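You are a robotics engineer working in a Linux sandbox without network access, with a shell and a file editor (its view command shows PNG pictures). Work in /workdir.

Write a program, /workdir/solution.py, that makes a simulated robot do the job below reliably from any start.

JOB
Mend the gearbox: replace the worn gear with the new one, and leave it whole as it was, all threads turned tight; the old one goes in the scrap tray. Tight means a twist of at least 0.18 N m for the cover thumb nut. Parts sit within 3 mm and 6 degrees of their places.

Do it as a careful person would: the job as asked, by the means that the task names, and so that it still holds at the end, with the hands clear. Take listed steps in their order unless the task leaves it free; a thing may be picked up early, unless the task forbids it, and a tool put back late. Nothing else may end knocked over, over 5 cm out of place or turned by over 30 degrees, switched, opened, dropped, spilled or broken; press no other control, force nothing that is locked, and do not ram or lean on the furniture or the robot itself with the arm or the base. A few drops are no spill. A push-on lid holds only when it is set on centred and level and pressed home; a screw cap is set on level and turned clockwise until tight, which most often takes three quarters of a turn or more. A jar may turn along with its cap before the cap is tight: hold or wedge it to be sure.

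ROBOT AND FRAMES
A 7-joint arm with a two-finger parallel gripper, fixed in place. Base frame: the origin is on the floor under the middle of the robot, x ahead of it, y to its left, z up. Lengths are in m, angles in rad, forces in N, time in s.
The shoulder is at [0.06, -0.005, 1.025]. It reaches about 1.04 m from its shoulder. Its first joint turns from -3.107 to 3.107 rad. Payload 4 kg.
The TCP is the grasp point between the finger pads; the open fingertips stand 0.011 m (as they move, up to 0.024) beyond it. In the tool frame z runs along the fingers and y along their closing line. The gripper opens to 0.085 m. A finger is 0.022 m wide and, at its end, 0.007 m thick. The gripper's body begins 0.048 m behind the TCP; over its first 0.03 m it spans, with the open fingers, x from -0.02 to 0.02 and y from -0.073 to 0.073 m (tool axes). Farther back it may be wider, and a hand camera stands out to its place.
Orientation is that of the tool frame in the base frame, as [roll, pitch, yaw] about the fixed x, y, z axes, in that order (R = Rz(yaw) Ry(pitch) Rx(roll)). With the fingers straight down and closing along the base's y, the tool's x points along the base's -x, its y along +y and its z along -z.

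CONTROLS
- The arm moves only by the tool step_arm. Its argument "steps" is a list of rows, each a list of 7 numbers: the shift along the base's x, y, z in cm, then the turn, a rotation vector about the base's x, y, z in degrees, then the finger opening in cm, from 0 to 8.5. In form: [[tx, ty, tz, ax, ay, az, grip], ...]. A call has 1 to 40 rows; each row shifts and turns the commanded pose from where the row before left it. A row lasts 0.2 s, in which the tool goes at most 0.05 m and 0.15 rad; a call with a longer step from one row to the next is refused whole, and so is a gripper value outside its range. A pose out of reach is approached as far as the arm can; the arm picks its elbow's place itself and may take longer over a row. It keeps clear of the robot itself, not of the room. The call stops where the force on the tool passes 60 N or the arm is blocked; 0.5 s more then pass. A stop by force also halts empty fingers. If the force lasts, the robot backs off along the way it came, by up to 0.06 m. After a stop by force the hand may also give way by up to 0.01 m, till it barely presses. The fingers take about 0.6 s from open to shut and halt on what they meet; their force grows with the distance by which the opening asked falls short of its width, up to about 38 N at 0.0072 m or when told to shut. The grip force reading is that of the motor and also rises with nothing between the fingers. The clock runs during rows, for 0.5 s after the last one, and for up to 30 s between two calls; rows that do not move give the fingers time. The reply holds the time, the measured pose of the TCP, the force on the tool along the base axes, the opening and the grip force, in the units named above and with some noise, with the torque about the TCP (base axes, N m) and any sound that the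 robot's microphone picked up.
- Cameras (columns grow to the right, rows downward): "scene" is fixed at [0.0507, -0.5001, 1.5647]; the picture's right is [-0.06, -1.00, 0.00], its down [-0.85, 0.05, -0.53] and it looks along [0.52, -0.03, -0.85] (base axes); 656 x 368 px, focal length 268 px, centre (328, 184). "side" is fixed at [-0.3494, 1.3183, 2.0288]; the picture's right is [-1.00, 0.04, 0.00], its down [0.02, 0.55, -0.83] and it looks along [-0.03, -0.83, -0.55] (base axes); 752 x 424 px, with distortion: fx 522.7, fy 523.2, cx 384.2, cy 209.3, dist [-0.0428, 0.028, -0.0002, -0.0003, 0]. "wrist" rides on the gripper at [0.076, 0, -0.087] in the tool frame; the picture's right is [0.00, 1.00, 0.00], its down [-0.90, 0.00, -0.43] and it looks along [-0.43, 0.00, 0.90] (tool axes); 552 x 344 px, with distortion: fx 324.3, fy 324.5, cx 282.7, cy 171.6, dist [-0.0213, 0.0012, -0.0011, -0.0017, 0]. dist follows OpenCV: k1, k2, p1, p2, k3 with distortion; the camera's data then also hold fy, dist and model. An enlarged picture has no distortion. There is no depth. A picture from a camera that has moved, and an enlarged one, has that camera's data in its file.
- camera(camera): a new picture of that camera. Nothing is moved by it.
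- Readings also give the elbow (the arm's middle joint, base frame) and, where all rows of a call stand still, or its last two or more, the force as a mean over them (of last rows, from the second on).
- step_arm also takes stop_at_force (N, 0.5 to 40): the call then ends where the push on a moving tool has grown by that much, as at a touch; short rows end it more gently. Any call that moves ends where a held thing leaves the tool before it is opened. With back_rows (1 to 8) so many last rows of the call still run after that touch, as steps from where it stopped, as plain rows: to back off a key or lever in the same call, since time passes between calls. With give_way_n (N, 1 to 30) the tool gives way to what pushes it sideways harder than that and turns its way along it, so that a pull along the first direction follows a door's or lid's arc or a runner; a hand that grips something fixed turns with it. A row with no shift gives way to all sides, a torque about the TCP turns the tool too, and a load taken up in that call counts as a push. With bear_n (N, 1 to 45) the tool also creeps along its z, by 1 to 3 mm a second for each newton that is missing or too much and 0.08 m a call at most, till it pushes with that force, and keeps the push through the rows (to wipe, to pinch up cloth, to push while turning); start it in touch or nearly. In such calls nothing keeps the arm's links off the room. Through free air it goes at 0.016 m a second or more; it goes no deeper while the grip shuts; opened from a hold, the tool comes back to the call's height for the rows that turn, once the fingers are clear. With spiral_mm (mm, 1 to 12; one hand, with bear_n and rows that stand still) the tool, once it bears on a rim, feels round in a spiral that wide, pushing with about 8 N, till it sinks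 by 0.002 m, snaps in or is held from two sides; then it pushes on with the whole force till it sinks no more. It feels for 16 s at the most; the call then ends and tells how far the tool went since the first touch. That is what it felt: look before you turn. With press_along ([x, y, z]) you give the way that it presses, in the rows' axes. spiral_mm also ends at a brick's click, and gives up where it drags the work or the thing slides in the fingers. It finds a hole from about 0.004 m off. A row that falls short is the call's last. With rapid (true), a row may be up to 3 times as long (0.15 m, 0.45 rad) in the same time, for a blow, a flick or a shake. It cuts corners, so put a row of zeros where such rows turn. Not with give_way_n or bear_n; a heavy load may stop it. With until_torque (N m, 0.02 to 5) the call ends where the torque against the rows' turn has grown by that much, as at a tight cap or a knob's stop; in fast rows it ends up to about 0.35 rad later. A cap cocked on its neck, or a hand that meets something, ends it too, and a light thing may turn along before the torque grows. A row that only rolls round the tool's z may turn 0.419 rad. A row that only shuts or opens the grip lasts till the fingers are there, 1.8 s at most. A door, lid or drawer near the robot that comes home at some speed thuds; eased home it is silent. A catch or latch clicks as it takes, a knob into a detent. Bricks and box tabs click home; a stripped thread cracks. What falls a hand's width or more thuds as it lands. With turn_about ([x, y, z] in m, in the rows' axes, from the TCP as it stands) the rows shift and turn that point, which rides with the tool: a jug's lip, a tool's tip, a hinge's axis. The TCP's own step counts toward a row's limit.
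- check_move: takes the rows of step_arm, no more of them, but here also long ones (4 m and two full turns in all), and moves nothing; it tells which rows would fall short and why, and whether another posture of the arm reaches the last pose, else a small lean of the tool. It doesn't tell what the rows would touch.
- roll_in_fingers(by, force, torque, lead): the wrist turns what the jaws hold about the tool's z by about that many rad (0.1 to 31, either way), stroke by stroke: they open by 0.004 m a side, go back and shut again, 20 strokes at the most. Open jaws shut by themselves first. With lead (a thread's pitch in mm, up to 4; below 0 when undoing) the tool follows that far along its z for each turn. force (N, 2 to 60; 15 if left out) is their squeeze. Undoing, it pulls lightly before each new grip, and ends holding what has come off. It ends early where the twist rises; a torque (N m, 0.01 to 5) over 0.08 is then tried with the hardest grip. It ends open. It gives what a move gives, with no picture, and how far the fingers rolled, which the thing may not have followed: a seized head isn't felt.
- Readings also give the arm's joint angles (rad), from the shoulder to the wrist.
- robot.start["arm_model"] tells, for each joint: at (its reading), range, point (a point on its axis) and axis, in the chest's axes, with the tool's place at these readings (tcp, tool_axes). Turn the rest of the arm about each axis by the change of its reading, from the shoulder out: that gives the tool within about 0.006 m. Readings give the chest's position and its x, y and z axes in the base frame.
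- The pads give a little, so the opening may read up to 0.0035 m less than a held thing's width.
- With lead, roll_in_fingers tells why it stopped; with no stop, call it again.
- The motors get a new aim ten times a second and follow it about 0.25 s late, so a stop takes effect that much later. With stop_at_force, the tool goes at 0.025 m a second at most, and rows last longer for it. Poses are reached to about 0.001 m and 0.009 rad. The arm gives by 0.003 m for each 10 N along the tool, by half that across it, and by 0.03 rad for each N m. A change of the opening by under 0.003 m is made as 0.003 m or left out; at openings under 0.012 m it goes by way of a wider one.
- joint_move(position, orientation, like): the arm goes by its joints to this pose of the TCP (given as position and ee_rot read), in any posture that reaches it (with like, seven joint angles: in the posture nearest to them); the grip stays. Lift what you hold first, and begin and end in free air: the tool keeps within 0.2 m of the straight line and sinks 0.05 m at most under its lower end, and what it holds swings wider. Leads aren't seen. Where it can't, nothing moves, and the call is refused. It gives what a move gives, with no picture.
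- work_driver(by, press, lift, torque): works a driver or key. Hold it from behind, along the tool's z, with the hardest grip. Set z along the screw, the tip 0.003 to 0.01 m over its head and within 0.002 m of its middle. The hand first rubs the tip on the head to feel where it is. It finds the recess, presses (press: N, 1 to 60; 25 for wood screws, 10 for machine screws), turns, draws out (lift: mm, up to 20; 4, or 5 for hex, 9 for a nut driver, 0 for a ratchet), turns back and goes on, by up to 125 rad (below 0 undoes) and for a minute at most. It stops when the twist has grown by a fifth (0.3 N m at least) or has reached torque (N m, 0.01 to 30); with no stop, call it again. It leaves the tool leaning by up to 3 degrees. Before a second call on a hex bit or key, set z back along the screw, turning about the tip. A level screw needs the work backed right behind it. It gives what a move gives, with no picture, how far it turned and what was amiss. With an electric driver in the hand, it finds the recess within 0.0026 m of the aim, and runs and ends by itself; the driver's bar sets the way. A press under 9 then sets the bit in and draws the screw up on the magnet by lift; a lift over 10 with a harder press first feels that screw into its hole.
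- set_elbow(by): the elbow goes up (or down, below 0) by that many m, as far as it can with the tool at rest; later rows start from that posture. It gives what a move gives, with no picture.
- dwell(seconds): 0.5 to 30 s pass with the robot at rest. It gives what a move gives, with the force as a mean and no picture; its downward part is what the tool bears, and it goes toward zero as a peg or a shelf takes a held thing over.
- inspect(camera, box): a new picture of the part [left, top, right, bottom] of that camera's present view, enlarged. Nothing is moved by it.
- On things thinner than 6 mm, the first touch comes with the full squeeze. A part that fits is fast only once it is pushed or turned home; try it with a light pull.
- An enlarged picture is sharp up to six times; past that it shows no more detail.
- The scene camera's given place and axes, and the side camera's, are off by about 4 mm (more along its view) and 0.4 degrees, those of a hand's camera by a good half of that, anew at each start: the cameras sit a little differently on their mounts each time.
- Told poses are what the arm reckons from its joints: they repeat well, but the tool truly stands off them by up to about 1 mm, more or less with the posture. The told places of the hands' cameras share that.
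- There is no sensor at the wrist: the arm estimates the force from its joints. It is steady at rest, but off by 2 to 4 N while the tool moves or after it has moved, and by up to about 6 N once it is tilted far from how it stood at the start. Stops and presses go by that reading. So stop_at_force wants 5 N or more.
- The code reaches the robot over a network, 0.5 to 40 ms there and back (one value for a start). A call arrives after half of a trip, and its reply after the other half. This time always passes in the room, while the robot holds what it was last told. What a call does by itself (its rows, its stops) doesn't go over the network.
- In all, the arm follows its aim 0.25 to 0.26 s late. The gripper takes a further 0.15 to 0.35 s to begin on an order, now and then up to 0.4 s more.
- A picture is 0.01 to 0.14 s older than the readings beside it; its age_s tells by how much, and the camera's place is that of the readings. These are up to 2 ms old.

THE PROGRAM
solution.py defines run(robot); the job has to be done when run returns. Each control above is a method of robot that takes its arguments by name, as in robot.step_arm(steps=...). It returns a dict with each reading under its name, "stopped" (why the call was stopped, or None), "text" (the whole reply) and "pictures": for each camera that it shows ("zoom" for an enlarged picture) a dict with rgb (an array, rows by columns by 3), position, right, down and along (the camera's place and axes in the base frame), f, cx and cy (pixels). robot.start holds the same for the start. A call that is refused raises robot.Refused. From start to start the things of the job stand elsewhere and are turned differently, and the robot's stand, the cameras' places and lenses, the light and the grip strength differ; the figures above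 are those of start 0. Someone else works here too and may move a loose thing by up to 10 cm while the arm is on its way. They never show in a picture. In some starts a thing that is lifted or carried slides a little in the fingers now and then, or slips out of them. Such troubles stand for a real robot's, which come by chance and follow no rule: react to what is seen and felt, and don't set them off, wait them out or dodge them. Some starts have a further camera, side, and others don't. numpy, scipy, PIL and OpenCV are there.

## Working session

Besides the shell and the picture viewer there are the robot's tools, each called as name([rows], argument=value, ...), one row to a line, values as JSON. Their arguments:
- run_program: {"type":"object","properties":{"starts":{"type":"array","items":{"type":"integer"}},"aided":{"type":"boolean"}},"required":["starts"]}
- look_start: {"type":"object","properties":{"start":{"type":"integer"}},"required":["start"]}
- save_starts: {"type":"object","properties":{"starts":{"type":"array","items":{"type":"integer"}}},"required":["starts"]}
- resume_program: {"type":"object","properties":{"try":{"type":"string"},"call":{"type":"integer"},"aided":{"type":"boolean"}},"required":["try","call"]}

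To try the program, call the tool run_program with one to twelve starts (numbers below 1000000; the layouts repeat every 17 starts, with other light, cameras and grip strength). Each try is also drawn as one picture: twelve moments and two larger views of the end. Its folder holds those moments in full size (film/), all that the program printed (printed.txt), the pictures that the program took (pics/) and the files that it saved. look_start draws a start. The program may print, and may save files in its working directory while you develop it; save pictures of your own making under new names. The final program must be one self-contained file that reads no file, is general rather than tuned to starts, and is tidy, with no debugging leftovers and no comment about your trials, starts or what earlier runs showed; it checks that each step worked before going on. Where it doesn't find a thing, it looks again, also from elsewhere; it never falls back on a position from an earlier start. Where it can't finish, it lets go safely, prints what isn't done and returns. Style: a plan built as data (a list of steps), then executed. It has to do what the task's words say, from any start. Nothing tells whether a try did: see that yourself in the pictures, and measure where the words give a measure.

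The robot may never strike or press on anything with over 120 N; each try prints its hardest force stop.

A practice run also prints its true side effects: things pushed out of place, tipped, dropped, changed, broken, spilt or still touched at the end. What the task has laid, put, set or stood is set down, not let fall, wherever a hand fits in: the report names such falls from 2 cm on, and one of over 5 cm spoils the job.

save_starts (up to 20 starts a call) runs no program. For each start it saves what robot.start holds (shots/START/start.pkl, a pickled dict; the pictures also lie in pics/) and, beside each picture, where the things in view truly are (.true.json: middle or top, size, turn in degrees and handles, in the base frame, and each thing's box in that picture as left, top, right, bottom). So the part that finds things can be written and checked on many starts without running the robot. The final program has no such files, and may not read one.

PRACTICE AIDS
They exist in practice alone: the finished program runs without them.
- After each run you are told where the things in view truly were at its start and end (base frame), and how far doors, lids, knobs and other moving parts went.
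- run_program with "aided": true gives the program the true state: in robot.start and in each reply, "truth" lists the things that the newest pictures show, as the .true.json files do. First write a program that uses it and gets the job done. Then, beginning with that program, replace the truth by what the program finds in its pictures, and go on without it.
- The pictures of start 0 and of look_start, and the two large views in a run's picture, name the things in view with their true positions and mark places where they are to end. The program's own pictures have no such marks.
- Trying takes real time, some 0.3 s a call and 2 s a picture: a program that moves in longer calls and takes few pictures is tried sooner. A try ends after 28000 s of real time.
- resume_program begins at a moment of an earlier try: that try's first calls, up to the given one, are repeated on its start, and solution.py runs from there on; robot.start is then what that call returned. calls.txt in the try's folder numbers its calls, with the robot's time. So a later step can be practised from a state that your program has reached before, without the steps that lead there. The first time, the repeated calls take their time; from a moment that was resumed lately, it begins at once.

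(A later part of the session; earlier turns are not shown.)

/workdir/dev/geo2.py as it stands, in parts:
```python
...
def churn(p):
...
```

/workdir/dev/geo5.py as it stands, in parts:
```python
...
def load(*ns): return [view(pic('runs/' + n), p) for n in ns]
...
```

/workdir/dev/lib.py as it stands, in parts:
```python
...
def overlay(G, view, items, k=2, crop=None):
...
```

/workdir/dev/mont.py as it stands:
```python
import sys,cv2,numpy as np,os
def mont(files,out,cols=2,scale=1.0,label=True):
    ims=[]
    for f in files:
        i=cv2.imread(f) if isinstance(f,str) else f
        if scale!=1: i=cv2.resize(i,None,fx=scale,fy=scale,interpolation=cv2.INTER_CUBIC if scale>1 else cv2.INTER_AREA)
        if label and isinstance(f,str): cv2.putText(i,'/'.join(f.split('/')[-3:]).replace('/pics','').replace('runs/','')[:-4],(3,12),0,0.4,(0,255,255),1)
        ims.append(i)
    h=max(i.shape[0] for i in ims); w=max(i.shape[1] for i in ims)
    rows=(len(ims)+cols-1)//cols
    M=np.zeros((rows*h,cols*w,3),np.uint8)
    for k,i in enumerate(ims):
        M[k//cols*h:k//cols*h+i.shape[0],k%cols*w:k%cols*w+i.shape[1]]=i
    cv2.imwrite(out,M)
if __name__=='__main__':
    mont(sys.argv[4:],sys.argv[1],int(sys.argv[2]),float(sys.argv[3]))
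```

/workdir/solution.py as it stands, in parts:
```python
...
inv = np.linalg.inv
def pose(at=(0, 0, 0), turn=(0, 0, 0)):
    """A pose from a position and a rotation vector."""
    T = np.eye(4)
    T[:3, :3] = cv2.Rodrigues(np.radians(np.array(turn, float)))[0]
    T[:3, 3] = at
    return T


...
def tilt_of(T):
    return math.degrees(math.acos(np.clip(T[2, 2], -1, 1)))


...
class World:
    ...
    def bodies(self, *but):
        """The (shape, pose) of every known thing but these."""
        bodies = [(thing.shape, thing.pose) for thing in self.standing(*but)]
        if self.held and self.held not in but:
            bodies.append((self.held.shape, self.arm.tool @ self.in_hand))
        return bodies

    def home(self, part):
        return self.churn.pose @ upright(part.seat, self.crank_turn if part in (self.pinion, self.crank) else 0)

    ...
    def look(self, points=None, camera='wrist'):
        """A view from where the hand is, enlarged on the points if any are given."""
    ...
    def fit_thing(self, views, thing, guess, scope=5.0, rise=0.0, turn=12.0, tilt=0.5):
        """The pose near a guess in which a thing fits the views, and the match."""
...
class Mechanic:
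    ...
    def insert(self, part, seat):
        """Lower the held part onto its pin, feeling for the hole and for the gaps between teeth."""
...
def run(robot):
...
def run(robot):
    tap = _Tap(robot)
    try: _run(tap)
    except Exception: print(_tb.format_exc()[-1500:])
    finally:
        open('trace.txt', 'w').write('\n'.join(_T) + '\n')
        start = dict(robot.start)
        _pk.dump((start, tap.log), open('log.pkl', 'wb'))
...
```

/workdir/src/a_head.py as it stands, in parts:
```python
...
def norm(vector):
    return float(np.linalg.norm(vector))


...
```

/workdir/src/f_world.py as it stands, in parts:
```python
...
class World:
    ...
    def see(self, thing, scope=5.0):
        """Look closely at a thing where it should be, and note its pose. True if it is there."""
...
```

```bash
cd /workdir; ls -l --time-style=full-iso runs/020_start*/trace.txt solution.py; sed -n '/grasp cap/,$p' runs/020_start10/trace.txt | cut -c1-240
```

```text
-rw-r--r-- 1 agent agent  5656 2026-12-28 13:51:46.155851703 +0000 runs/020_start0/trace.txt
-rw-r--r-- 1 agent agent  7340 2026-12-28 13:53:01.809261152 +0000 runs/020_start10/trace.txt
-rw-r--r-- 1 agent agent  5774 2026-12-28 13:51:16.486946321 +0000 runs/020_start14/trace.txt
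-rw-r--r-- 1 agent agent  5786 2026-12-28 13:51:06.071081626 +0000 runs/020_start16/trace.txt
-rw-r--r-- 1 agent agent  5794 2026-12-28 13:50:43.441284145 +0000 runs/020_start5/trace.txt
-rw-r--r-- 1 agent agent  5670 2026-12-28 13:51:46.259448468 +0000 runs/020_start7/trace.txt
-rw-r--r-- 1 agent agent 85291 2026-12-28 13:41:24.355098420 +0000 solution.py
  20   33.5 grasp cap table
  20   33.5   grip_for table [ 0.   0.  26.9] lean [ 0. -0.  0.] width 21 (0.3s)
  21   37.6    step 8  [ 30.5  34.4 248.1] err [-0.7  0.  -0.2] F [1.0, -0.4, -1.8] o 35.3 q7 -4 
  22   37.6   fit_churn True [0.83] [ 458.6 -334.9  748.5] yaw -134.92 | est-true [ 0.9 -1.1  0.6] dyaw 0.1 true tilt 0 (0.2s)
  23   37.6   see cap True [0.83] [ 28.4  34.9 176.5] yaw 0.0 tilt 0.5 | est-true [ 0.2 -0.7  0.2] dyaw 0.1 true tilt 2 (0.2s)
  24   40.5    step 10 {'stop_at_force': 8} [ 28.1  34.9 203.5] err [-0.1  0.2  0.2] F [1.9, -0.1, 0.0] o 35.3 q7 -5 
  25   41.7    step 1  [ 28.   34.9 203.6] err [-0.   0.3  0.3] F [1.8, 0.1, 0.4] o 20.9 q7 -5 
  25   41.7 lift 28 40
  26   43.5    step 6 {'stop_at_force': 40} [ 28.4  35.  232.1] err [-0.2 -0.1  0.8] F [1.8, -1.1, -0.4] o 20.9 q7 -5  pop
  26   43.5   place_for table table [-180.3  -10.3   -0. ] yaw 30.0 tilt 0.0 (0.2s)
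  27   47.7    step 17  [-180.3  -10.7   55.1] err [-0.1  0.1  0. ] F [0.7, -1.0, 1.0] o 20.9 q7 -3 
  28   47.7   see_held True [0.9, 0.92] cap in hand [ 0.6  0.1 27.3] lean [ 0.3  0.3 -0. ] | est-true [0.7 0.6 0.5] dyaw 0.2 true tilt 1 (0.3s)
  29   49.5    step 5 {'stop_at_force': 10} [-179.9  -11.1   32.1] err [-0.2  0.  -0.2] F [-0.8, -0.5, 0.1] o 20.9 q7 -3 
  30   51.6    step 6 {'stop_at_force': 5} [-180.   -10.7   27.3] err [ 0.2 -0.2  4. ] F [-0.7, 0.0, -0.2] o 20.9 q7 -3 stopped in row 6: the force on the tool changed by as much as was asked; the commanded pos
  30   51.6   lower 5 height 0.0 (0.0s)
  30   51.6 release cap
  31   53.5    step 4  [-179.6  -10.9   72.3] err [-0.4 -0.1 -0. ] F [-1.5, -3.2, -0.5] o 28.8 q7 -3 
  32   53.5   see cap True [0.91] [-180.7  -10.2    0.1] yaw 30.0 tilt 0.2 | est-true [-0.1 -0.2  0.8] dyaw 0.1 true tilt 0 (0.2s)
  32   53.5 grasp crank table
  32   53.5   grip_for table [ 0.   0.  25.3] lean [ 0. -0.  0.] width 22 (0.3s)
  33   59.1    step 23  [ 26.9  35.2 245.2] err [-0.1  0.3 -0.3] F [-0.5, -0.4, 0.9] o 36.0 q7 -87 
  34   59.1   fit_churn True [0.82] [ 459.  -334.8  748.5] yaw -135.04 | est-true [ 0.6 -0.8  0.6] dyaw -0.0 true tilt 0 (0.2s)
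  35   59.1   see crank True [0.71, 0.79] [ 25.6  33.6 159.1] yaw 11.7 tilt 0.0 | est-true [-0.5 -0.8 -2.3] dyaw 0.7 true tilt 8 (0.9s)
  36   63.6    step 14 {'stop_at_force': 8} [ 26.   32.9 183.7] err [-0.7  0.2 -0.7] F [-0.7, -2.2, 0.7] o 36.0 q7 -75 
  37   64.7    step 1  [ 25.8  33.1 184.8] err [-0.4  0.2  0.4] F [-0.6, -2.8, 0.1] o 29.2 q7 -75 
  37   64.7 grasp TROUBLE the fingers missed it
  37   64.7 back_off crank
  38   66.8    step 6  [ 25.6  33.3 229.5] err [-0.1  0.2  0.1] F [-0.6, -1.0, -1.7] o 37.4 q7 -75 
  38   66.8 grasp crank table
  38   66.8 find crank
  39   70.2    step 14  [ -6.9  26.7 300.4] err [0.  0.2 0.4] F [0.0, 0.4, -2.7] o 37.4 q7 -2 
  40   70.2   fit_churn True [0.84] [ 458.4 -334.5  748.5] yaw -134.92 | est-true [ 0.8 -1.4  0.6] dyaw 0.1 true tilt 0 (0.2s)
  41   70.2   identify crank True [0.42, 0.37, 0.65, 0.5, 0.76, 0.65, 0.25, 0.29] [ 25.7  31.5 149.4] yaw 10.3 tilt 0.0 | est-true [ -0.4  -2.7 -11.9] dyaw -0.7 true tilt 8 (0.9s)
  41   70.2   search crank True [] (3.9s)
  41   70.2   grip_for table [-65.8   0.   45.8] lean [ 0. -0.  0.] width 22 (0.3s)
  42   76.4    step 6  [-39.3  18.8 240.4] err [-0.5  0.8  0.2] F [-1.3, 0.4, -1.1] o 38.2 q7 -1 
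  43   76.4   fit_churn True [0.78] [ 458.8 -335.   748.5] yaw -134.86 | est-true [ 0.9 -0.9  0.6] dyaw 0.1 true tilt 0 (0.2s)
  44   76.4   see crank True [0.45, 0.55] [ 30.6  30.6 158.1] yaw 7.6 tilt 0.0 | est-true [ 4.2 -1.5 -3.3] dyaw -3.3 true tilt 8 (0.8s)
  44   76.4   grip_for table [-65.8   0.   45.8] lean [ 0. -0.  0.] width 22 (0.4s)
  45   80.4    step 10  [-34.9  21.6 249.1] err [-0.1  0.4  0.2] F [-0.5, -1.9, -0.3] o 37.4 q7 -44 
  46   80.4   fit_churn True [0.77] [ 458.8 -334.8  748.5] yaw -134.86 | est-true [ 0.7 -1.   0.6] dyaw 0.1 true tilt 0 (0.2s)
  47   80.4   see crank True [0.67, 0.76] [ 27.8  33.1 162.1] yaw 10.2 tilt 4.5 | est-true [ 0.2 -1.6 -1.7] dyaw -0.6 true tilt 8 (0.8s)
  48   84.3    step 11 {'stop_at_force': 8} [-40.1  19.3 203. ] err [ 0.1  0.3 -0. ] F [-0.6, -1.3, 0.3] o 37.4 q7 -45 
  49   85.4    step 1  [-39.8  19.3 203.1] err [-0.1  0.1  0.1] F [-1.0, -1.4, 0.9] o 21.6 q7 -46 
  49   85.4 lift 22 12
  50   87.0    step 5 {'stop_at_force': 12} [-39.8  18.9 225.2] err [-0.4  0.4  0.2] F [0.5, -2.0, -1.8] o 21.6 q7 -45 
  50   87.0   place_for table table [219.6   4.2   0. ] yaw -30.0 tilt 0.0 (0.3s)
  51   91.1    step 16  [162.6  37.   73.3] err [-0.1 -0.  -0.6] F [-0.3, 0.0, -1.6] o 21.6 q7 -55 
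  52   91.1   see_held True [0.6, 0.73] crank in hand [48.1 47.7 44.2] lean [ 2.5 -2.   0. ] | est-true [ 1.9 -0.3  2. ] dyaw -1.8 true tilt 2 (0.2s)
  53   93.1    step 6 {'stop_at_force': 10} [157.9  35.8  46.3] err [-0.1  0.4 -0.4] F [-1.7, 0.1, -1.9] o 21.6 q7 -56 
  54   94.7    step 6 {'stop_at_force': 5} [158.6  36.6  44.3] err [ 0.  -0.6  6.6] F [-0.7, -0.2, -0.8] o 21.6 q7 -56 stopped in row 5: the force on the tool changed by as much as was asked; the commanded pos
  54   94.7   lower 5 height 2.6 (0.0s)
  54   94.7 release crank
  55   96.2    step 4  [157.9  36.1  89.6] err [0.1 0.8 0.3] F [0.1, 0.7, -0.5] o 29.2 q7 -57 
  56   96.2   see crank True [0.82] [220.    5.1  -0.1] yaw -28.8 tilt 0.1 | est-true [ 0.7 -0.7  1.4] dyaw 0.3 true tilt 1 (0.2s)
  57  100.8    step 14  [157.6  36.7 330.4] err [0.8 0.6 0.4] F [-1.1, -1.1, -1.9] o 37.1 q7 -58 
```

```bash
cd /workdir; for s in 5 16 14 7; do echo == $s; grep -v '   step' runs/020_start$s/trace.txt | grep -v 'search\|grasp\|lift\|release\|locate' | cut -c13-200; done
```

```text
== 5
  fit_churn True [0.72, 0.72, 0.41, 0.43, 0.41, 0.43, 0.45, 0.78] [ 531.3 -473.1  745.3] yaw -134.81 | est-true [-3.7 -1.9 -2.6] dyaw 0.2 true tilt 0 (0.1s)
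  calibrate [ 3.4  1.2 -3.5] [ 2.6 -3.5 -0.8]/10 [ 530.1 -474.5  748.1] | est-true [-1.8 -1.7  0.2] dyaw 0.0 true tilt 0 (1.2s)
  find_crank 0.94  [ 28.8  35.1 165.6] yaw 1.0 tilt 2.6 (2.2s)
  identify scrap tray False [0.65, 0.34, 0.46, 0.8, 0.77] [-272.8  -78.     1. ] yaw -179.0 tilt 0.2 | est-true [-572.3  -12.5    5.1] dyaw 5.1 true tilt None (0.3s)
  identify scrap tray False [0.4, 0.4] [-474.3  -38.1    1. ] yaw 180.0 tilt 0.3 | est-true [-773.9   27.5    5.1] dyaw 4.0 true tilt None (0.2s)
  identify spares tray True [0.69, 0.69, 0.38, 0.78, 0.81] [-275.8  -80.2    0.3] yaw -177.4 tilt 0.0  (0.2s)
  identify new gear True [0.25, 0.21, 0.25, 0.68, 0.75, 0.29, 0.55, 0.6] [-275.4  -89.9    4.2] yaw 143.9 tilt 0.0 | est-true [-2.1 -1.8  0.3] dyaw 0.5 true tilt 0 (0.7s)
  identify scrap tray True [0.53, 0.31, 0.45, 0.71, 0.62] [294.5 -63.3   1. ] yaw 176.5 tilt 0.0 | est-true [-5.   2.2  1.1] dyaw 0.5 true tilt 0 (0.2s)
  grip_for table [ 1.6 -1.6 26.7] lean [ 5.3  5.3 -0. ] width 21 (0.2s)
  fit_churn True [0.75] [ 530.2 -474.8  748.1] yaw -134.73 | est-true [-1.7 -1.4  0.2] dyaw 0.3 true tilt 0 (0.2s)
  see cap True [0.82] [ 28.5  34.8 176.2] yaw -0.0 tilt 0.3 | est-true [-1.  -1.2 -0.5] dyaw 0.3 true tilt 2 (0.2s)
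  place_for table table [180.3 -11.5   0. ] yaw -30.0 tilt 0.0 (0.2s)
  see_held True [0.81, 0.87] cap in hand [-2.4 -0.3 26.8] lean [ 5.5  6.  -0. ] | est-true [-0.8 -2.4 -1.4] dyaw 0.3 true tilt 2 (0.2s)
  lower 5 height -1.0 (0.0s)
  see cap True [0.81] [179.4 -10.6  -0.4] yaw -30.0 tilt 0.2 | est-true [-1.1 -2.  -0.1] dyaw 0.3 true tilt 0 (0.2s)
  grip_for table [ 0.   0.  25.3] lean [ 0. -0.  0.] width 22 (0.3s)
  fit_churn True [0.77] [ 530.1 -474.5  748.1] yaw -134.94 | est-true [-1.8 -1.7  0.2] dyaw 0.1 true tilt 0 (0.2s)
  see crank True [0.63, 0.77] [ 28.6  34.2 163.3] yaw 0.4 tilt 5.0 | est-true [-1.  -2.  -1.5] dyaw -0.6 true tilt 7 (0.7s)
  place_for table table [-186.2   28.8   -0. ] yaw 120.0 tilt 0.0 (0.2s)
  see_held True [0.74, 0.8] crank in hand [-3.3 -0.3 30.1] lean [-0.  -2.2  0. ] | est-true [ 1.8 -4.5 -5.6] dyaw 0.2 true tilt 2 (0.3s)
  lower 5 height -3.7 (0.0s)
  see crank True [0.68, 0.7] [-190.1   33.    -0. ] yaw 120.7 tilt 0.1 | est-true [-1.  -0.2  1.2] dyaw -0.2 true tilt 1 (0.6s)
== 16
  fit_churn True [0.76, 0.76, 0.46, 0.45, 0.42, 0.45, 0.49, 0.82] [ 498.  -440.2  749.4] yaw -134.85 | est-true [-2.7  1.5  1.5] dyaw 0.2 true tilt 0 (0.1s)
  calibrate [1.  1.6 1.2] [2.6 1.9 1.2]/10 [ 495.7 -440.6  747.7] | est-true [-0.7  0.2 -0.2] dyaw 0.1 true tilt 0 (1.2s)
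  find_crank 0.94  [ 28.2  34.9 165.8] yaw 0.6 tilt 1.4 (2.3s)
  identify scrap tray False [0.79, 0.48, 0.35, 0.75, 0.71] [-264.3  -61.3    1. ] yaw -173.5 tilt 0.0 | est-true [-581.8   26.9    4.7] dyaw 10.6 true tilt None (0.2s)
  identify scrap tray False [0.44, 0.4] [-472.   -37.9    1. ] yaw 179.8 tilt 1.4 | est-true [-789.6   50.3    4.7] dyaw 3.9 true tilt None (0.2s)
  identify spares tray True [0.78, 0.78, 0.49, 0.76, 0.64] [-263.6  -61.1    0.8] yaw -173.7 tilt 0.0  (0.3s)
  identify new gear True [0.38, 0.48, 0.24, 0.74, 0.81, 0.3, 0.54, 0.58] [-263.7  -71.2    4.2] yaw 135.0 tilt 0.0 | est-true [-1.3  0.8 -0.1] dyaw 0.5 true tilt 0 (0.8s)
  identify scrap tray True [0.62, 0.41, 0.43, 0.81, 0.8] [314.7 -86.8   1. ] yaw 176.5 tilt 0.0 | est-true [-2.7  1.4  0.7] dyaw 0.5 true tilt 0 (0.2s)
  grip_for table [ 0.   0.  26.9] lean [ 0. -0.  0.] width 21 (0.2s)
  fit_churn True [0.8] [ 495.9 -440.6  747.7] yaw -134.90 | est-true [-1.   0.4 -0.2] dyaw 0.1 true tilt 0 (0.2s)
  see cap True [0.77, 0.86] [ 27.8  34.7 176.7] yaw 0.0 tilt 0.0 | est-true [-1.5 -0.2 -0.5] dyaw 0.1 true tilt 2 (0.2s)
  place_for table table [169.7  -0.3  -0. ] yaw -30.0 tilt 0.0 (0.2s)
  see_held True [0.65, 0.49] cap in hand [-0.2 -0.7 26.6] lean [ 0.   0.1 -0. ] | est-true [-1.5  0.7 -0. ] dyaw 0.2 true tilt 2 (0.2s)
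  lower 5 height 0.8 (0.0s)
  see cap True [0.89] [170.3  -0.5   0.1] yaw -30.0 tilt 0.3 | est-true [-1.1 -0.5 -0.1] dyaw 0.1 true tilt 0 (0.2s)
  grip_for table [ 0.   0.  25.3] lean [ 0. -0.  0.] width 22 (0.4s)
  fit_churn True [0.82] [ 495.9 -440.7  747.7] yaw -135.05 | est-true [-0.9  0.5 -0.2] dyaw -0.0 true tilt 0 (0.3s)
  see crank True [0.72, 0.85] [ 28.7  35.4 164.5] yaw 0.2 tilt 5.2 | est-true [-1.4  0.7 -0.8] dyaw 0.1 true tilt 7 (1.0s)
  place_for table table [177.2 -68.2  -0. ] yaw 30.0 tilt 0.0 (0.3s)
  see_held True [0.61, 0.71] crank in hand [-4.5 -0.4 31. ] lean [ 0.   0.5 -0. ] | est-true [-5.4 -3.1 -6.9] dyaw -0.4 true tilt 1 (0.2s)
  lower 5 height -3.6 (0.0s)
  see crank True [0.6, 0.73] [180.  -66.5  -8.6] yaw 30.5 tilt 0.0 | est-true [-4.9 -2.4 -7.8] dyaw 0.5 true tilt 1 (0.9s)
== 14
  fit_churn True [0.79, 0.79, 0.44, 0.44, 0.43, 0.45, 0.5, 0.87] [ 388.5 -547.2  746.2] yaw -134.74 | est-true [ 0.4 -0.2 -1.7] dyaw 0.3 true tilt 0 (0.1s)
  calibrate [ 0.4 -0.3 -2.3] [-1.2 -2.4  0.7]/10 [ 389.1 -546.6  747.8] | est-true [-0.4 -0.2 -0.1] dyaw -0.0 true tilt 0 (0.9s)
  find_crank 0.95  [ 28.3  34.9 165.6] yaw 0.6 tilt 3.3 (2.4s)
  identify scrap tray False [0.82, 0.45, 0.42, 0.74, 0.8] [-318.3  -72.7    1. ] yaw 171.2 tilt 0.9 | est-true [-622.7    4.7    4.9] dyaw -34.9 true tilt None (0.3s)
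  identify scrap tray False [0.37, 0.35] [-473.3   39.9    1. ] yaw 178.6 tilt 0.6 | est-true [-777.9  117.2    4.8] dyaw -27.4 true tilt None (0.2s)
  identify spares tray True [0.82, 0.79, 0.42, 0.78, 0.79] [-318.3  -74.9   -0.1] yaw 171.3 tilt 0.0  (0.3s)
  identify new gear True [0.4, 0.53, 0.32, 0.86, 0.89, 0.27, 0.58, 0.57] [-320.3  -86.5    4. ] yaw 145.7 tilt 0.0 | est-true [-1.1 -1.6 -0.1] dyaw 0.3 true tilt 0 (0.7s)
  identify scrap tray True [0.73, 0.43, 0.37, 0.69, 0.77] [301.6 -78.   -0. ] yaw -153.4 tilt 0.0 | est-true [-2.9 -0.7 -0.2] dyaw 0.6 true tilt 0 (0.3s)
  grip_for table [ 0.   0.  26.9] lean [ 0. -0.  0.] width 21 (0.3s)
  fit_churn True [0.84] [ 389.1 -546.3  747.9] yaw -134.94 | est-true [-0.5 -0.4 -0. ] dyaw 0.1 true tilt 0 (0.2s)
  see cap True [0.8] [ 27.6  35.1 176.8] yaw 0.0 tilt 0.5 | est-true [-1.3 -0.6 -0.2] dyaw 0.1 true tilt 2 (0.1s)
  place_for table table [-169.7   42.6   -0. ] yaw 30.0 tilt 0.0 (0.2s)
  see_held True [0.76, 0.77] cap in hand [ 0.   0.  26.6] lean [ 0.6  0.8 -0. ] | est-true [-0.8  0.4 -0.2] dyaw -0.1 true tilt 1 (0.2s)
  lower 5 height 0.2 (0.0s)
  see cap True [0.83] [-170.6   42.4    0.1] yaw 30.0 tilt 0.2 | est-true [-1.5 -0.6  0.2] dyaw 0.1 true tilt 0 (0.2s)
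  grip_for table [ 0.   0.  25.3] lean [ 0. -0.  0.] width 22 (0.3s)
  fit_churn True [0.84] [ 389.5 -546.4  747.8] yaw -134.97 | est-true [-0.8 -0.  -0.1] dyaw 0.0 true tilt 0 (0.2s)
  see crank True [0.75, 0.88] [ 29.3  34.5 165.8] yaw 0.0 tilt 8.1 | est-true [-1.  -0.1 -1.1] dyaw 0.1 true tilt 7 (0.8s)
  place_for table table [169.7 -75.6   0. ] yaw -90.0 tilt 0.0 (0.3s)
  see_held True [0.77, 0.71] crank in hand [-0.6  0.2 25.7] lean [-0.  -0.6  0. ] | est-true [ 0.2 -0.1 -0.5] dyaw -0.3 true tilt 1 (0.3s)
  lower 5 height -1.1 (0.0s)
  see crank True [0.79, 0.84] [169.2 -75.2  -2. ] yaw -89.7 tilt 0.0 | est-true [-0.1  0.3 -1. ] dyaw -0.6 true tilt 1 (0.9s)
== 7
  fit_churn True [0.8, 0.8, 0.48, 0.46, 0.43, 0.48, 0.5, 0.86] [ 526.9 -406.4  748.3] yaw -134.77 | est-true [ 2.5 -1.9  0.4] dyaw 0.2 true tilt 0 (0.1s)
  calibrate [-1.3 -2.3 -2.1] [-1.9 -2.3  0.1]/10 [ 529.5 -405.6  747.4] | est-true [ 0.  -0.7 -0.5] dyaw 0.3 true tilt 0 (1.2s)
  find_crank 0.94  [ 28.8  35.4 165.6] yaw 0.1 tilt 2.9 (2.3s)
  identify scrap tray False [0.8, 0.42, 0.47, 0.77, 0.78] [-273.5  -78.3    1.1] yaw 168.2 tilt 0.6 | est-true [-596.3  -10.3    4.5] dyaw -28.6 true tilt None (0.2s)
  identify scrap tray False [0.41, 0.4] [-275.  -115.6    1. ] yaw 179.7 tilt 0.1 | est-true [-597.8  -47.6    4.4] dyaw -17.1 true tilt None (0.3s)
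  identify spares tray True [0.75, 0.81, 0.52, 0.76, 0.77] [-273.   -77.6    0.1] yaw 168.0 tilt 0.0  (0.2s)
  identify new gear True [0.44, 0.31, 0.29, 0.75, 0.83, 0.24, 0.59, 0.61] [-275.9  -87.4    4.2] yaw 142.5 tilt 0.0 | est-true [ 0.2 -1.7 -0.4] dyaw 0.4 true tilt 0 (0.9s)
  identify scrap tray True [0.65, 0.4, 0.4, 0.72, 0.71] [320.1 -66.1   1. ] yaw -162.7 tilt 0.0 | est-true [-2.7  1.8  0.4] dyaw 0.5 true tilt 0 (0.3s)
  grip_for table [ 0.   0.  26.9] lean [ 0. -0.  0.] width 21 (0.2s)
  fit_churn True [0.78] [ 528.8 -405.4  747.4] yaw -134.72 | est-true [ 0.4 -1.3 -0.5] dyaw 0.3 true tilt 0 (0.2s)
  see cap True [0.84] [ 28.3  35.5 176.5] yaw 0.0 tilt 0.5 | est-true [ 0.9 -0.3 -0.8] dyaw 0.3 true tilt 2 (0.2s)
  place_for table table [180.4   9.7  -0. ] yaw -0.0 tilt 0.0 (0.2s)
  see_held True [0.82, 0.82] cap in hand [ 0.2  0.7 27.3] lean [ 0.2  0.2 -0. ] | est-true [ 0.3 -0.4 -0.4] dyaw 0.2 true tilt 1 (0.2s)
  lower 5 height -0.1 (0.0s)
  see cap True [0.83] [180.4  10.   -0.7] yaw -0.0 tilt 0.3 | est-true [ 1.2 -0.3 -1.1] dyaw 0.3 true tilt 0 (0.2s)
  grip_for table [ 0.   0.  25.3] lean [ 0. -0.  0.] width 22 (0.4s)
  fit_churn True [0.79] [ 529.4 -405.6  747.4] yaw -134.85 | est-true [ 0.2 -0.7 -0.5] dyaw 0.2 true tilt 0 (0.2s)
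  see crank True [0.71, 0.86] [ 29.4  34.6 166.1] yaw 1.7 tilt 7.9 | est-true [ 0.  -0.3 -1.1] dyaw -0.1 true tilt 7 (0.8s)
  place_for table table [-168.4   32.4    0. ] yaw 0.0 tilt 0.0 (0.3s)
  see_held True [0.75, 0.76] crank in hand [ 0.3 -0.1 24.8] lean [ 0.  -0.5  0. ] | est-true [ 0.1  0.  -1.2] dyaw 0.2 true tilt 1 (0.3s)
  lower 5 height -0.6 (0.0s)
  see crank True [0.77, 0.83] [-168.4   32.2   -1.6] yaw -0.2 tilt 0.0 | est-true [-0.6  0.  -1. ] dyaw -0.1 true tilt 1 (0.7s)
```

```bash
cd /workdir; ls runs/020_start0/pics | head -100 | tr '\n' ' '; echo; cat dev/lib.py; sed -n 1,12p runs/020_start0/calls.txt | cut -c1-150; python - <<'E'
import pickle
s,log=pickle.load(open('runs/020_start0/log.pkl','rb'))
print(log[26][2]['text'][:1500]); print(log[26][2].keys()); print(log[26][2]['pictures'].keys()); print(log[35][2]['truth'])
E
```

```text
000_scene.json 000_scene.png 000_side.json 000_side.png 000_wrist.json 000_wrist.png 001_zoom.json 001_zoom.png 003_zoom.json 003_zoom.png 006_zoom.json 006_zoom.png 008_zoom.json 008_zoom.png 011_zoom.json 011_zoom.png 012_zoom.json 012_zoom.png 015_zoom.json 015_zoom.png 017_zoom.json 017_zoom.png 018_zoom.json 018_zoom.png 019_zoom.json 019_zoom.png 020_zoom.json 020_zoom.png 021_zoom.json 021_zoom.png 024_zoom.json 024_zoom.png 025_zoom.json 025_zoom.png 028_zoom.json 028_zoom.png 029_zoom.json 029_zoom.png 035_zoom.json 035_zoom.png 040_zoom.json 040_zoom.png 043_zoom.json 043_zoom.png 044_zoom.json 044_zoom.png 051_zoom.json 051_zoom.png 056_zoom.json 056_zoom.png 
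import sys, json, glob, os, pickle, time
sys.path.insert(0, '/workdir/dev')
from mont import mont
def load_src(*names):
    import types
    m = types.ModuleType('src'); sys.modules['src'] = m; g = m.__dict__
    for n in names: exec(compile(open(f'/workdir/src/{n}.py').read(), f'/workdir/src/{n}.py', 'exec'), g)
    return {k: v for k, v in g.items() if not k.startswith('__')}
import numpy as np, cv2
np.set_printoptions(suppress=True, precision=2, linewidth=160)
def pic(path):
    d = json.load(open(path + '.json')); d['rgb'] = cv2.imread(path + '.png')[..., ::-1].copy(); return d
def told_cam(d):
    T = np.eye(4); T[:3, :3] = np.array([d['right'], d['down'], d['along']]).T
    u, _, vt = np.linalg.svd(T[:3, :3]); T[:3, :3] = u @ vt
    T[:3, 3] = np.array(d['position'])*1000; return T
def told_tool(d):
    T = np.eye(4); T[:3, :3] = d['rot']; T[:3, 3] = np.array(d['tcp'])*1000; return T
MOUNT = np.eye(4); MOUNT[:3,:3] = np.array([[0,1,0],[-0.9027,0,-0.4303],[-0.4303,0,0.9027]]).T; MOUNT[:3,3] = (75.7,0,-87)
def overlay(G, view, items, k=2, crop=None):
    rgb = np.clip(np.exp(view.tone) - 25, 0, 255).astype(np.uint8)
    im = cv2.resize(rgb[..., ::-1], None, fx=k, fy=k, interpolation=cv2.INTER_CUBIC)
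    for shape, place, others in items:
        pts, _ = G['edges'](view, shape, place, others, 3.0)
        for u in (view.project(G['apply'](place, pts)) + 0.5)*k - 0.5:
            cv2.circle(im, (int(round(u[0]*4)), int(round(u[1]*4))), 3, (255, 0, 255), -1, cv2.LINE_AA, 2)
    return im
1 0.1 s inspect
2 4.9 s step_arm
3 4.9 s inspect
4 9.5 s step_arm
5 9.6 s inspect
6 12.5 s step_arm
7 12.5 s inspect
8 17.9 s step_arm
9 17.9 s inspect
10 17.9 s inspect
11 25.4 s step_arm
12 25.4 s inspect
clock: 45.1
position: [0.4649, -0.5198, 0.9804]
ee_rot: [3.14, -0.002, -1.567]
contact_force: [-1.1, -1.9, 3.2]
wrist_torque: [0.29, 0.0, -0.35]
opening: 0.0208
finger_force: 38.3
joint angles: [-0.813, 0.969, 0.4, 0.536, -0.325, 1.67, -0.553]
elbow: [0.2952, -0.2569, 1.2609]
joints allow a turn about the tool's z of: [2.618, -3.84]
chest position: [-0.0002, 0.0001, 1.0248]
chest axes: [[1.0, 0.0, 0.0], [0.0, 1.0, 0.0], [0.0, 0.0, 1.0]]
heard: pop
dict_keys(['stopped', 'text', 'clock', 'position', 'ee_rot', 'contact_force', 'wrist_torque', 'opening', 'finger_force', 'joint angles', 'elbow', "joints allow a turn about the tool's z of", 'chest position', 'chest axes', 'heard', 'truth', 'pictures'])
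dict_keys([])
[{'name': 'ice cream churn', 'centre': [0.46, -0.477, 0.827], 'size': [0.18, 0.18, 0.158], 'yaw': -135.0, 'tilt': 0, 'foot_top_z': [0.748, 0.906]}, {'name': 'new gear', 'centre': [0.595, -0.229, 0.764], 'size': [0.074, 0.074, 0.024], 'yaw': -134.0, 'tilt': 0, 'foot_top_z': [0.752, 0.776]}, {'name': 'green double gear', 'centre': [0.424, -0.512, 0.877], 'size': [0.054, 0.054, 0.031], 'yaw': -135.0, 'tilt': 0, 'foot_top_z': [0.862, 0.893]}, {'name': 'brass drive pinion', 'centre': [0.463, -0.522, 0.897], 'size': [0.033, 0.033, 0.07], 'yaw': -134.0, 'tilt': 2, 'foot_top_z': [0.862, 0.932]}, {'name': 'clear gear cover', 'centre': [0.455, -0.476, 0.907], 'size': [0.154, 0.12, 0.023], 'yaw': -135.0, 'tilt': 0, 'foot_top_z': [0.896, 0.919]}, {'name': 'orange spacer collar', 'centre': [0.464, -0.522, 0.907], 'size': [0.03, 0.03, 0.012], 'yaw': -134.0, 'tilt': 0, 'foot_top_z': [0.901, 0.913]}, {'name': 'red churn crank', 'centre': [0.488, -0.496, 0.932], 'size': [0.088, 0.022, 0.043], 'yaw': -134.0, 'tilt': 7, 'foot_top_z': [0.905, 0.959]}, {'name': 'cover thumb nut', 'centre': [0.495, -0.424, 0.909], 'size': [0.027, 0.027, 0.016], 'yaw': -135.0, 'tilt': 0, 'foot_top_z': [0.901, 0.917]}, {'name': 'cover thumb nut', 'centre': [0.397, -0.462, 0.909], 'size': [0.027, 0.027, 0.016], 'yaw': -135.0, 'tilt': 0, 'foot_top_z': [0.901, 0.917]}, {'name': 'black crank cap', 'centre': [0.34, -0.597, 0.756], 'size': [0.021, 0.021, 0.016], 'yaw': -165.0, 'tilt': 0, 'foot_top_z': [0.748, 0.764]}, {'name': 'worn gear', 'centre': [0.46, -0.477, 0.874], 'size': [0.074, 0.074, 0.024], 'yaw': -135.0, 'tilt': 0, 'foot_top_z': [0.862, 0.886]}, {'name': 'icream scrap', 'top': [0.199, -0.637, 0.752], 'size': [0.124, 0.124], 'yaw': -142.0}, {'name': 'churn leaflet', 'centre': [0.658, -0.674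, 0.881], 'size': [0.42, 0.193, 0.265], 'yaw': -135.0, 'tilt': 0, 'foot_top_z': [0.748, 1.013]}, {'name': 'scrap tray', 'centre': [0.199, -0.637, 0.756], 'size': [0.13, 0.13, 0.016], 'yaw': -142.0, 'tilt': 0, 'foot_top_z': [0.748, 0.764]}, {'name': 'blue spares tray', 'centre': [0.602, -0.236, 0.756], 'size': [0.13, 0.13, 0.016], 'yaw': -134.0, 'tilt': 0, 'foot_top_z': [0.748, 0.764]}]
```

```bash
cd /workdir; cp solution.py runs/020_solution.py; cat > dev/replay.py <<'E'
"""replay(run, upto, code): runs the code of that run against its logged replies, stops before call `upto`; gives (G, mechanic, nextview fn)"""
import sys, glob, pickle, types, os, io, contextlib
sys.path.insert(0, '/workdir/dev')
from lib import *
class Stop(BaseException): pass
def load_log(run):
    start, log = pickle.load(open(f'/workdir/runs/{run}/log.pkl', 'rb'))
    pics = iter(sorted(glob.glob(f'/workdir/runs/{run}/pics/*_zoom.png'), key=lambda p: int(os.path.basename(p).split('_')[0])))
    log = [l for l in log if not isinstance(l[2], str)]
    for name, kw, r in log:
        if name == 'inspect': r['pictures']['zoom']['file'] = next(pics)
    return start, log
def with_rgb(r):
    r = dict(r)
    r['pictures'] = {c: dict(p, rgb=cv2.imread(p['file'])[..., ::-1].copy()) for c, p in r['pictures'].items()}
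    return r
class Robot:
    class Refused(Exception): pass
    def __init__(s, run, upto): s.start, s.log = load_log(run); s.n, s.upto = 0, upto
    def __getattr__(s, name):
        def call(**kw):
            if s.n >= s.upto or s.n >= len(s.log): raise Stop()
            nm, _, r = s.log[s.n]; s.n += 1
            assert nm == name, (s.n, nm, name)
            return with_rgb(r)
        return call
def replay(run, upto):
    m = types.ModuleType('sol'); sys.modules['sol'] = m; G = m.__dict__
    src = open(f'/workdir/runs/{run.split("_")[0]}_solution.py').read()
    exec(compile(src, 'sol', 'exec'), G)
    rb = Robot(run, upto); os.chdir('/tmp')
    try:
        with contextlib.redirect_stdout(io.StringIO()): G['run'](rb)
    except Stop: pass
    os.chdir('/workdir'); rb.upto = 10**9
    return G, G['_S']['m'], rb
E
cat > /tmp/t.py <<'E'
import sys; sys.path.insert(0,'/workdir/dev')
from replay import *
G,m,rb=replay('020_start0',35); globals().update({k:v for k,v in G.items() if not k.startswith('_') and k not in('run','replay')})
w=m.world; v=w.look(); c=w.crank
ims=[]
for tilt in (0,3,5,7,9):
    g=w.home(c)@pose((-1,0,0),(0,-tilt,0))
    p,mt=w.fit_thing([v],c,g,2,rise=0,turn=3,tilt=0.5)
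    o=inv(w.churn.pose)@p; print(tilt,mt,o[:3,3],tilt_of(o))
    if tilt in(0,7): ims.append(overlay(G,v,[(c.shape,p,w.bodies(c))],2))
cv2.imwrite('/tmp/a.png',np.vstack(ims))
E
python /tmp/t.py
```

```text
0 0.6344401793839994 [ 30.9  34.2 165.4] 0.24422602563979096
3 0.7181932256374662 [ 29.4  34.3 165.5] 3.0180435114429014
5 0.7727048370936643 [ 29.6  34.3 165.5] 5.071670863662007
7 0.7796760092695681 [ 28.6  34.3 165.6] 7.065185787833616
9 0.7422048036837314 [ 27.7  34.2 165.8] 8.755527666401758
```

View /tmp/a.png

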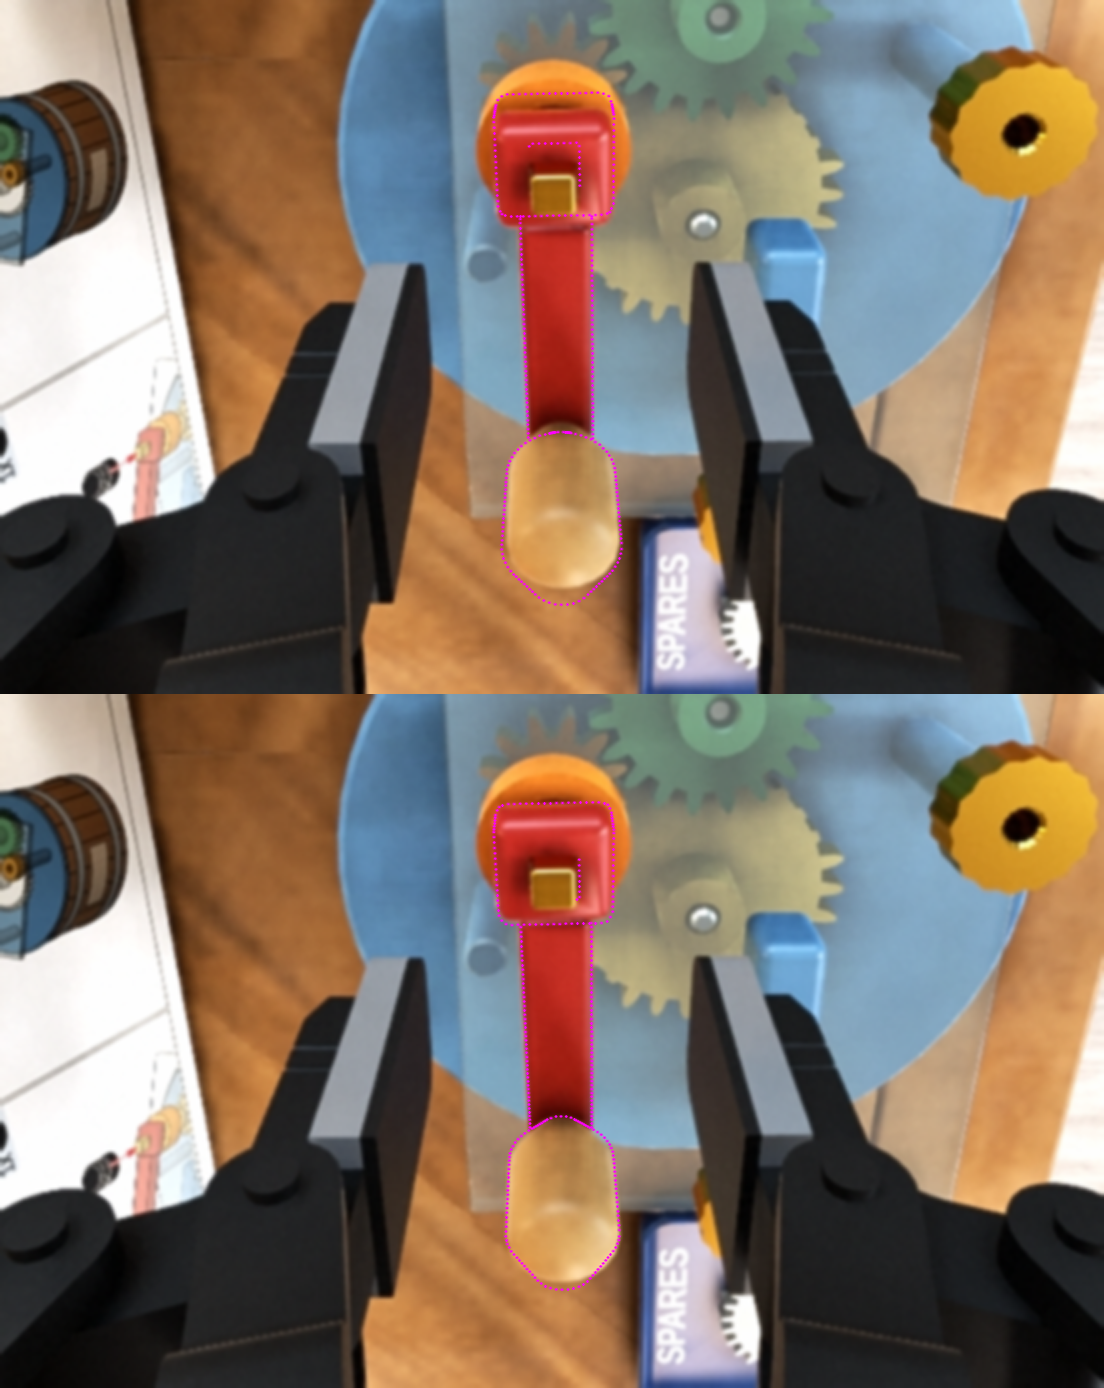

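```bash
cd /workdir; cat > dev/harvest.py <<'E'
"""harvest(run): replays a run and records (kind, thing name, view picture, camera, hand, guess pose, bodies, result pose, truth, churn pose, tool) for see / see_held / see_pinion calls"""
import sys; sys.path.insert(0,'/workdir/dev')
from replay import *
import replay as R
def harvest(run):
    m = types.ModuleType('sol'); sys.modules['sol'] = m; G = m.__dict__
    exec(compile(open(f'/workdir/runs/{run.split("_")[0]}_solution.py').read(), 'sol', 'exec'), G)
    rb = Robot(run, 10**9); out = []; W = G['World']
    def wrap(kind):
        old = getattr(W, kind)
        def new(w, *a):
            thing = a[0] if kind == 'see' else w.held if kind == 'see_held' else w.pinion
            key = [k for k, t in w.things.items() if t is thing][0]
            rec = dict(run=run, kind=kind, name=key, n=rb.n, poses={k: t.pose for k, t in w.things.items()}, held=[k for k, t in w.things.items() if t is w.held], in_hand=w.in_hand,
                       tool=w.arm.tool, opening=w.arm.opening, mount_error=w.mount_error, crank_turn=w.crank_turn, args=a[1:])
            r = old(w, *a)
            rec.update(reply=rb.log[rec['n']][2], ok=r, result=w.arm.tool @ w.in_hand if kind == 'see_held' else thing.pose)
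            out.append(rec); return r
        setattr(W, kind, new)
    for k in 'see', 'see_held', 'see_pinion': wrap(k)
    os.chdir('/tmp')
    try:
        with contextlib.redirect_stdout(io.StringIO()): G['run'](rb)
    except Stop: pass
    os.chdir('/workdir')
    print(run, rb.n, len(rb.log), len(out))
    pickle.dump((rb.start, out), open(f'/workdir/runs/{run}/cases.pkl', 'wb'))
def cases(G, run):
    """yields (rec, world) with the current code G, ready for world.see(...) etc."""
    start, out = pickle.load(open(f'/workdir/runs/{run}/cases.pkl', 'rb'))
    for rec in out:
        class Rb:
            def inspect(s, **k): return with_rgb(rec['reply'])
        rb = Rb(); rb.start = start
        arm = G['Arm'](rb); w = G['World'](rb, arm)
        def reset():
            arm.tool, arm.opening, w.mount_error, w.crank_turn, w.in_hand = rec['tool'], rec['opening'], rec['mount_error'], rec['crank_turn'], rec['in_hand']
            for k, p in rec['poses'].items(): w.things[k].pose = p
            w.held = w.things[rec['held'][0]] if rec['held'] else None
        reset(); w.reset = reset
        yield rec, w
NAMES = {'cap': 'cap', 'crank': 'red churn', 'collar': 'collar', 'cover': 'gear cover', 'pinion': 'pinion', 'green gear': 'green', 'worn gear': 'worn', 'new gear': 'new gear', 'left nut': 'nut', 'front nut': 'nut', 'churn': 'cream churn', 'scrap tray': 'scrap tray'}
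def truth(rec, name, near):
    c = [x for x in rec['reply'].get('truth', []) if NAMES[name] in x['name'] and 'centre' in x]
    return min(c, key=lambda x: np.linalg.norm(np.array(x['centre'])*1000 - near)) if c else None
if __name__ == '__main__':
    for run in sys.argv[1:]: harvest(run)
E
time python dev/harvest.py $(cd runs; ls -d 020_start*)
```

```text
020_start0 46 46 6
020_start10 57 57 8
020_start14 46 46 6
020_start16 47 47 6
020_start5 48 48 6
020_start7 46 46 6
real	1m16.418s
user	1m18.413s
sys	0m0.660s
```

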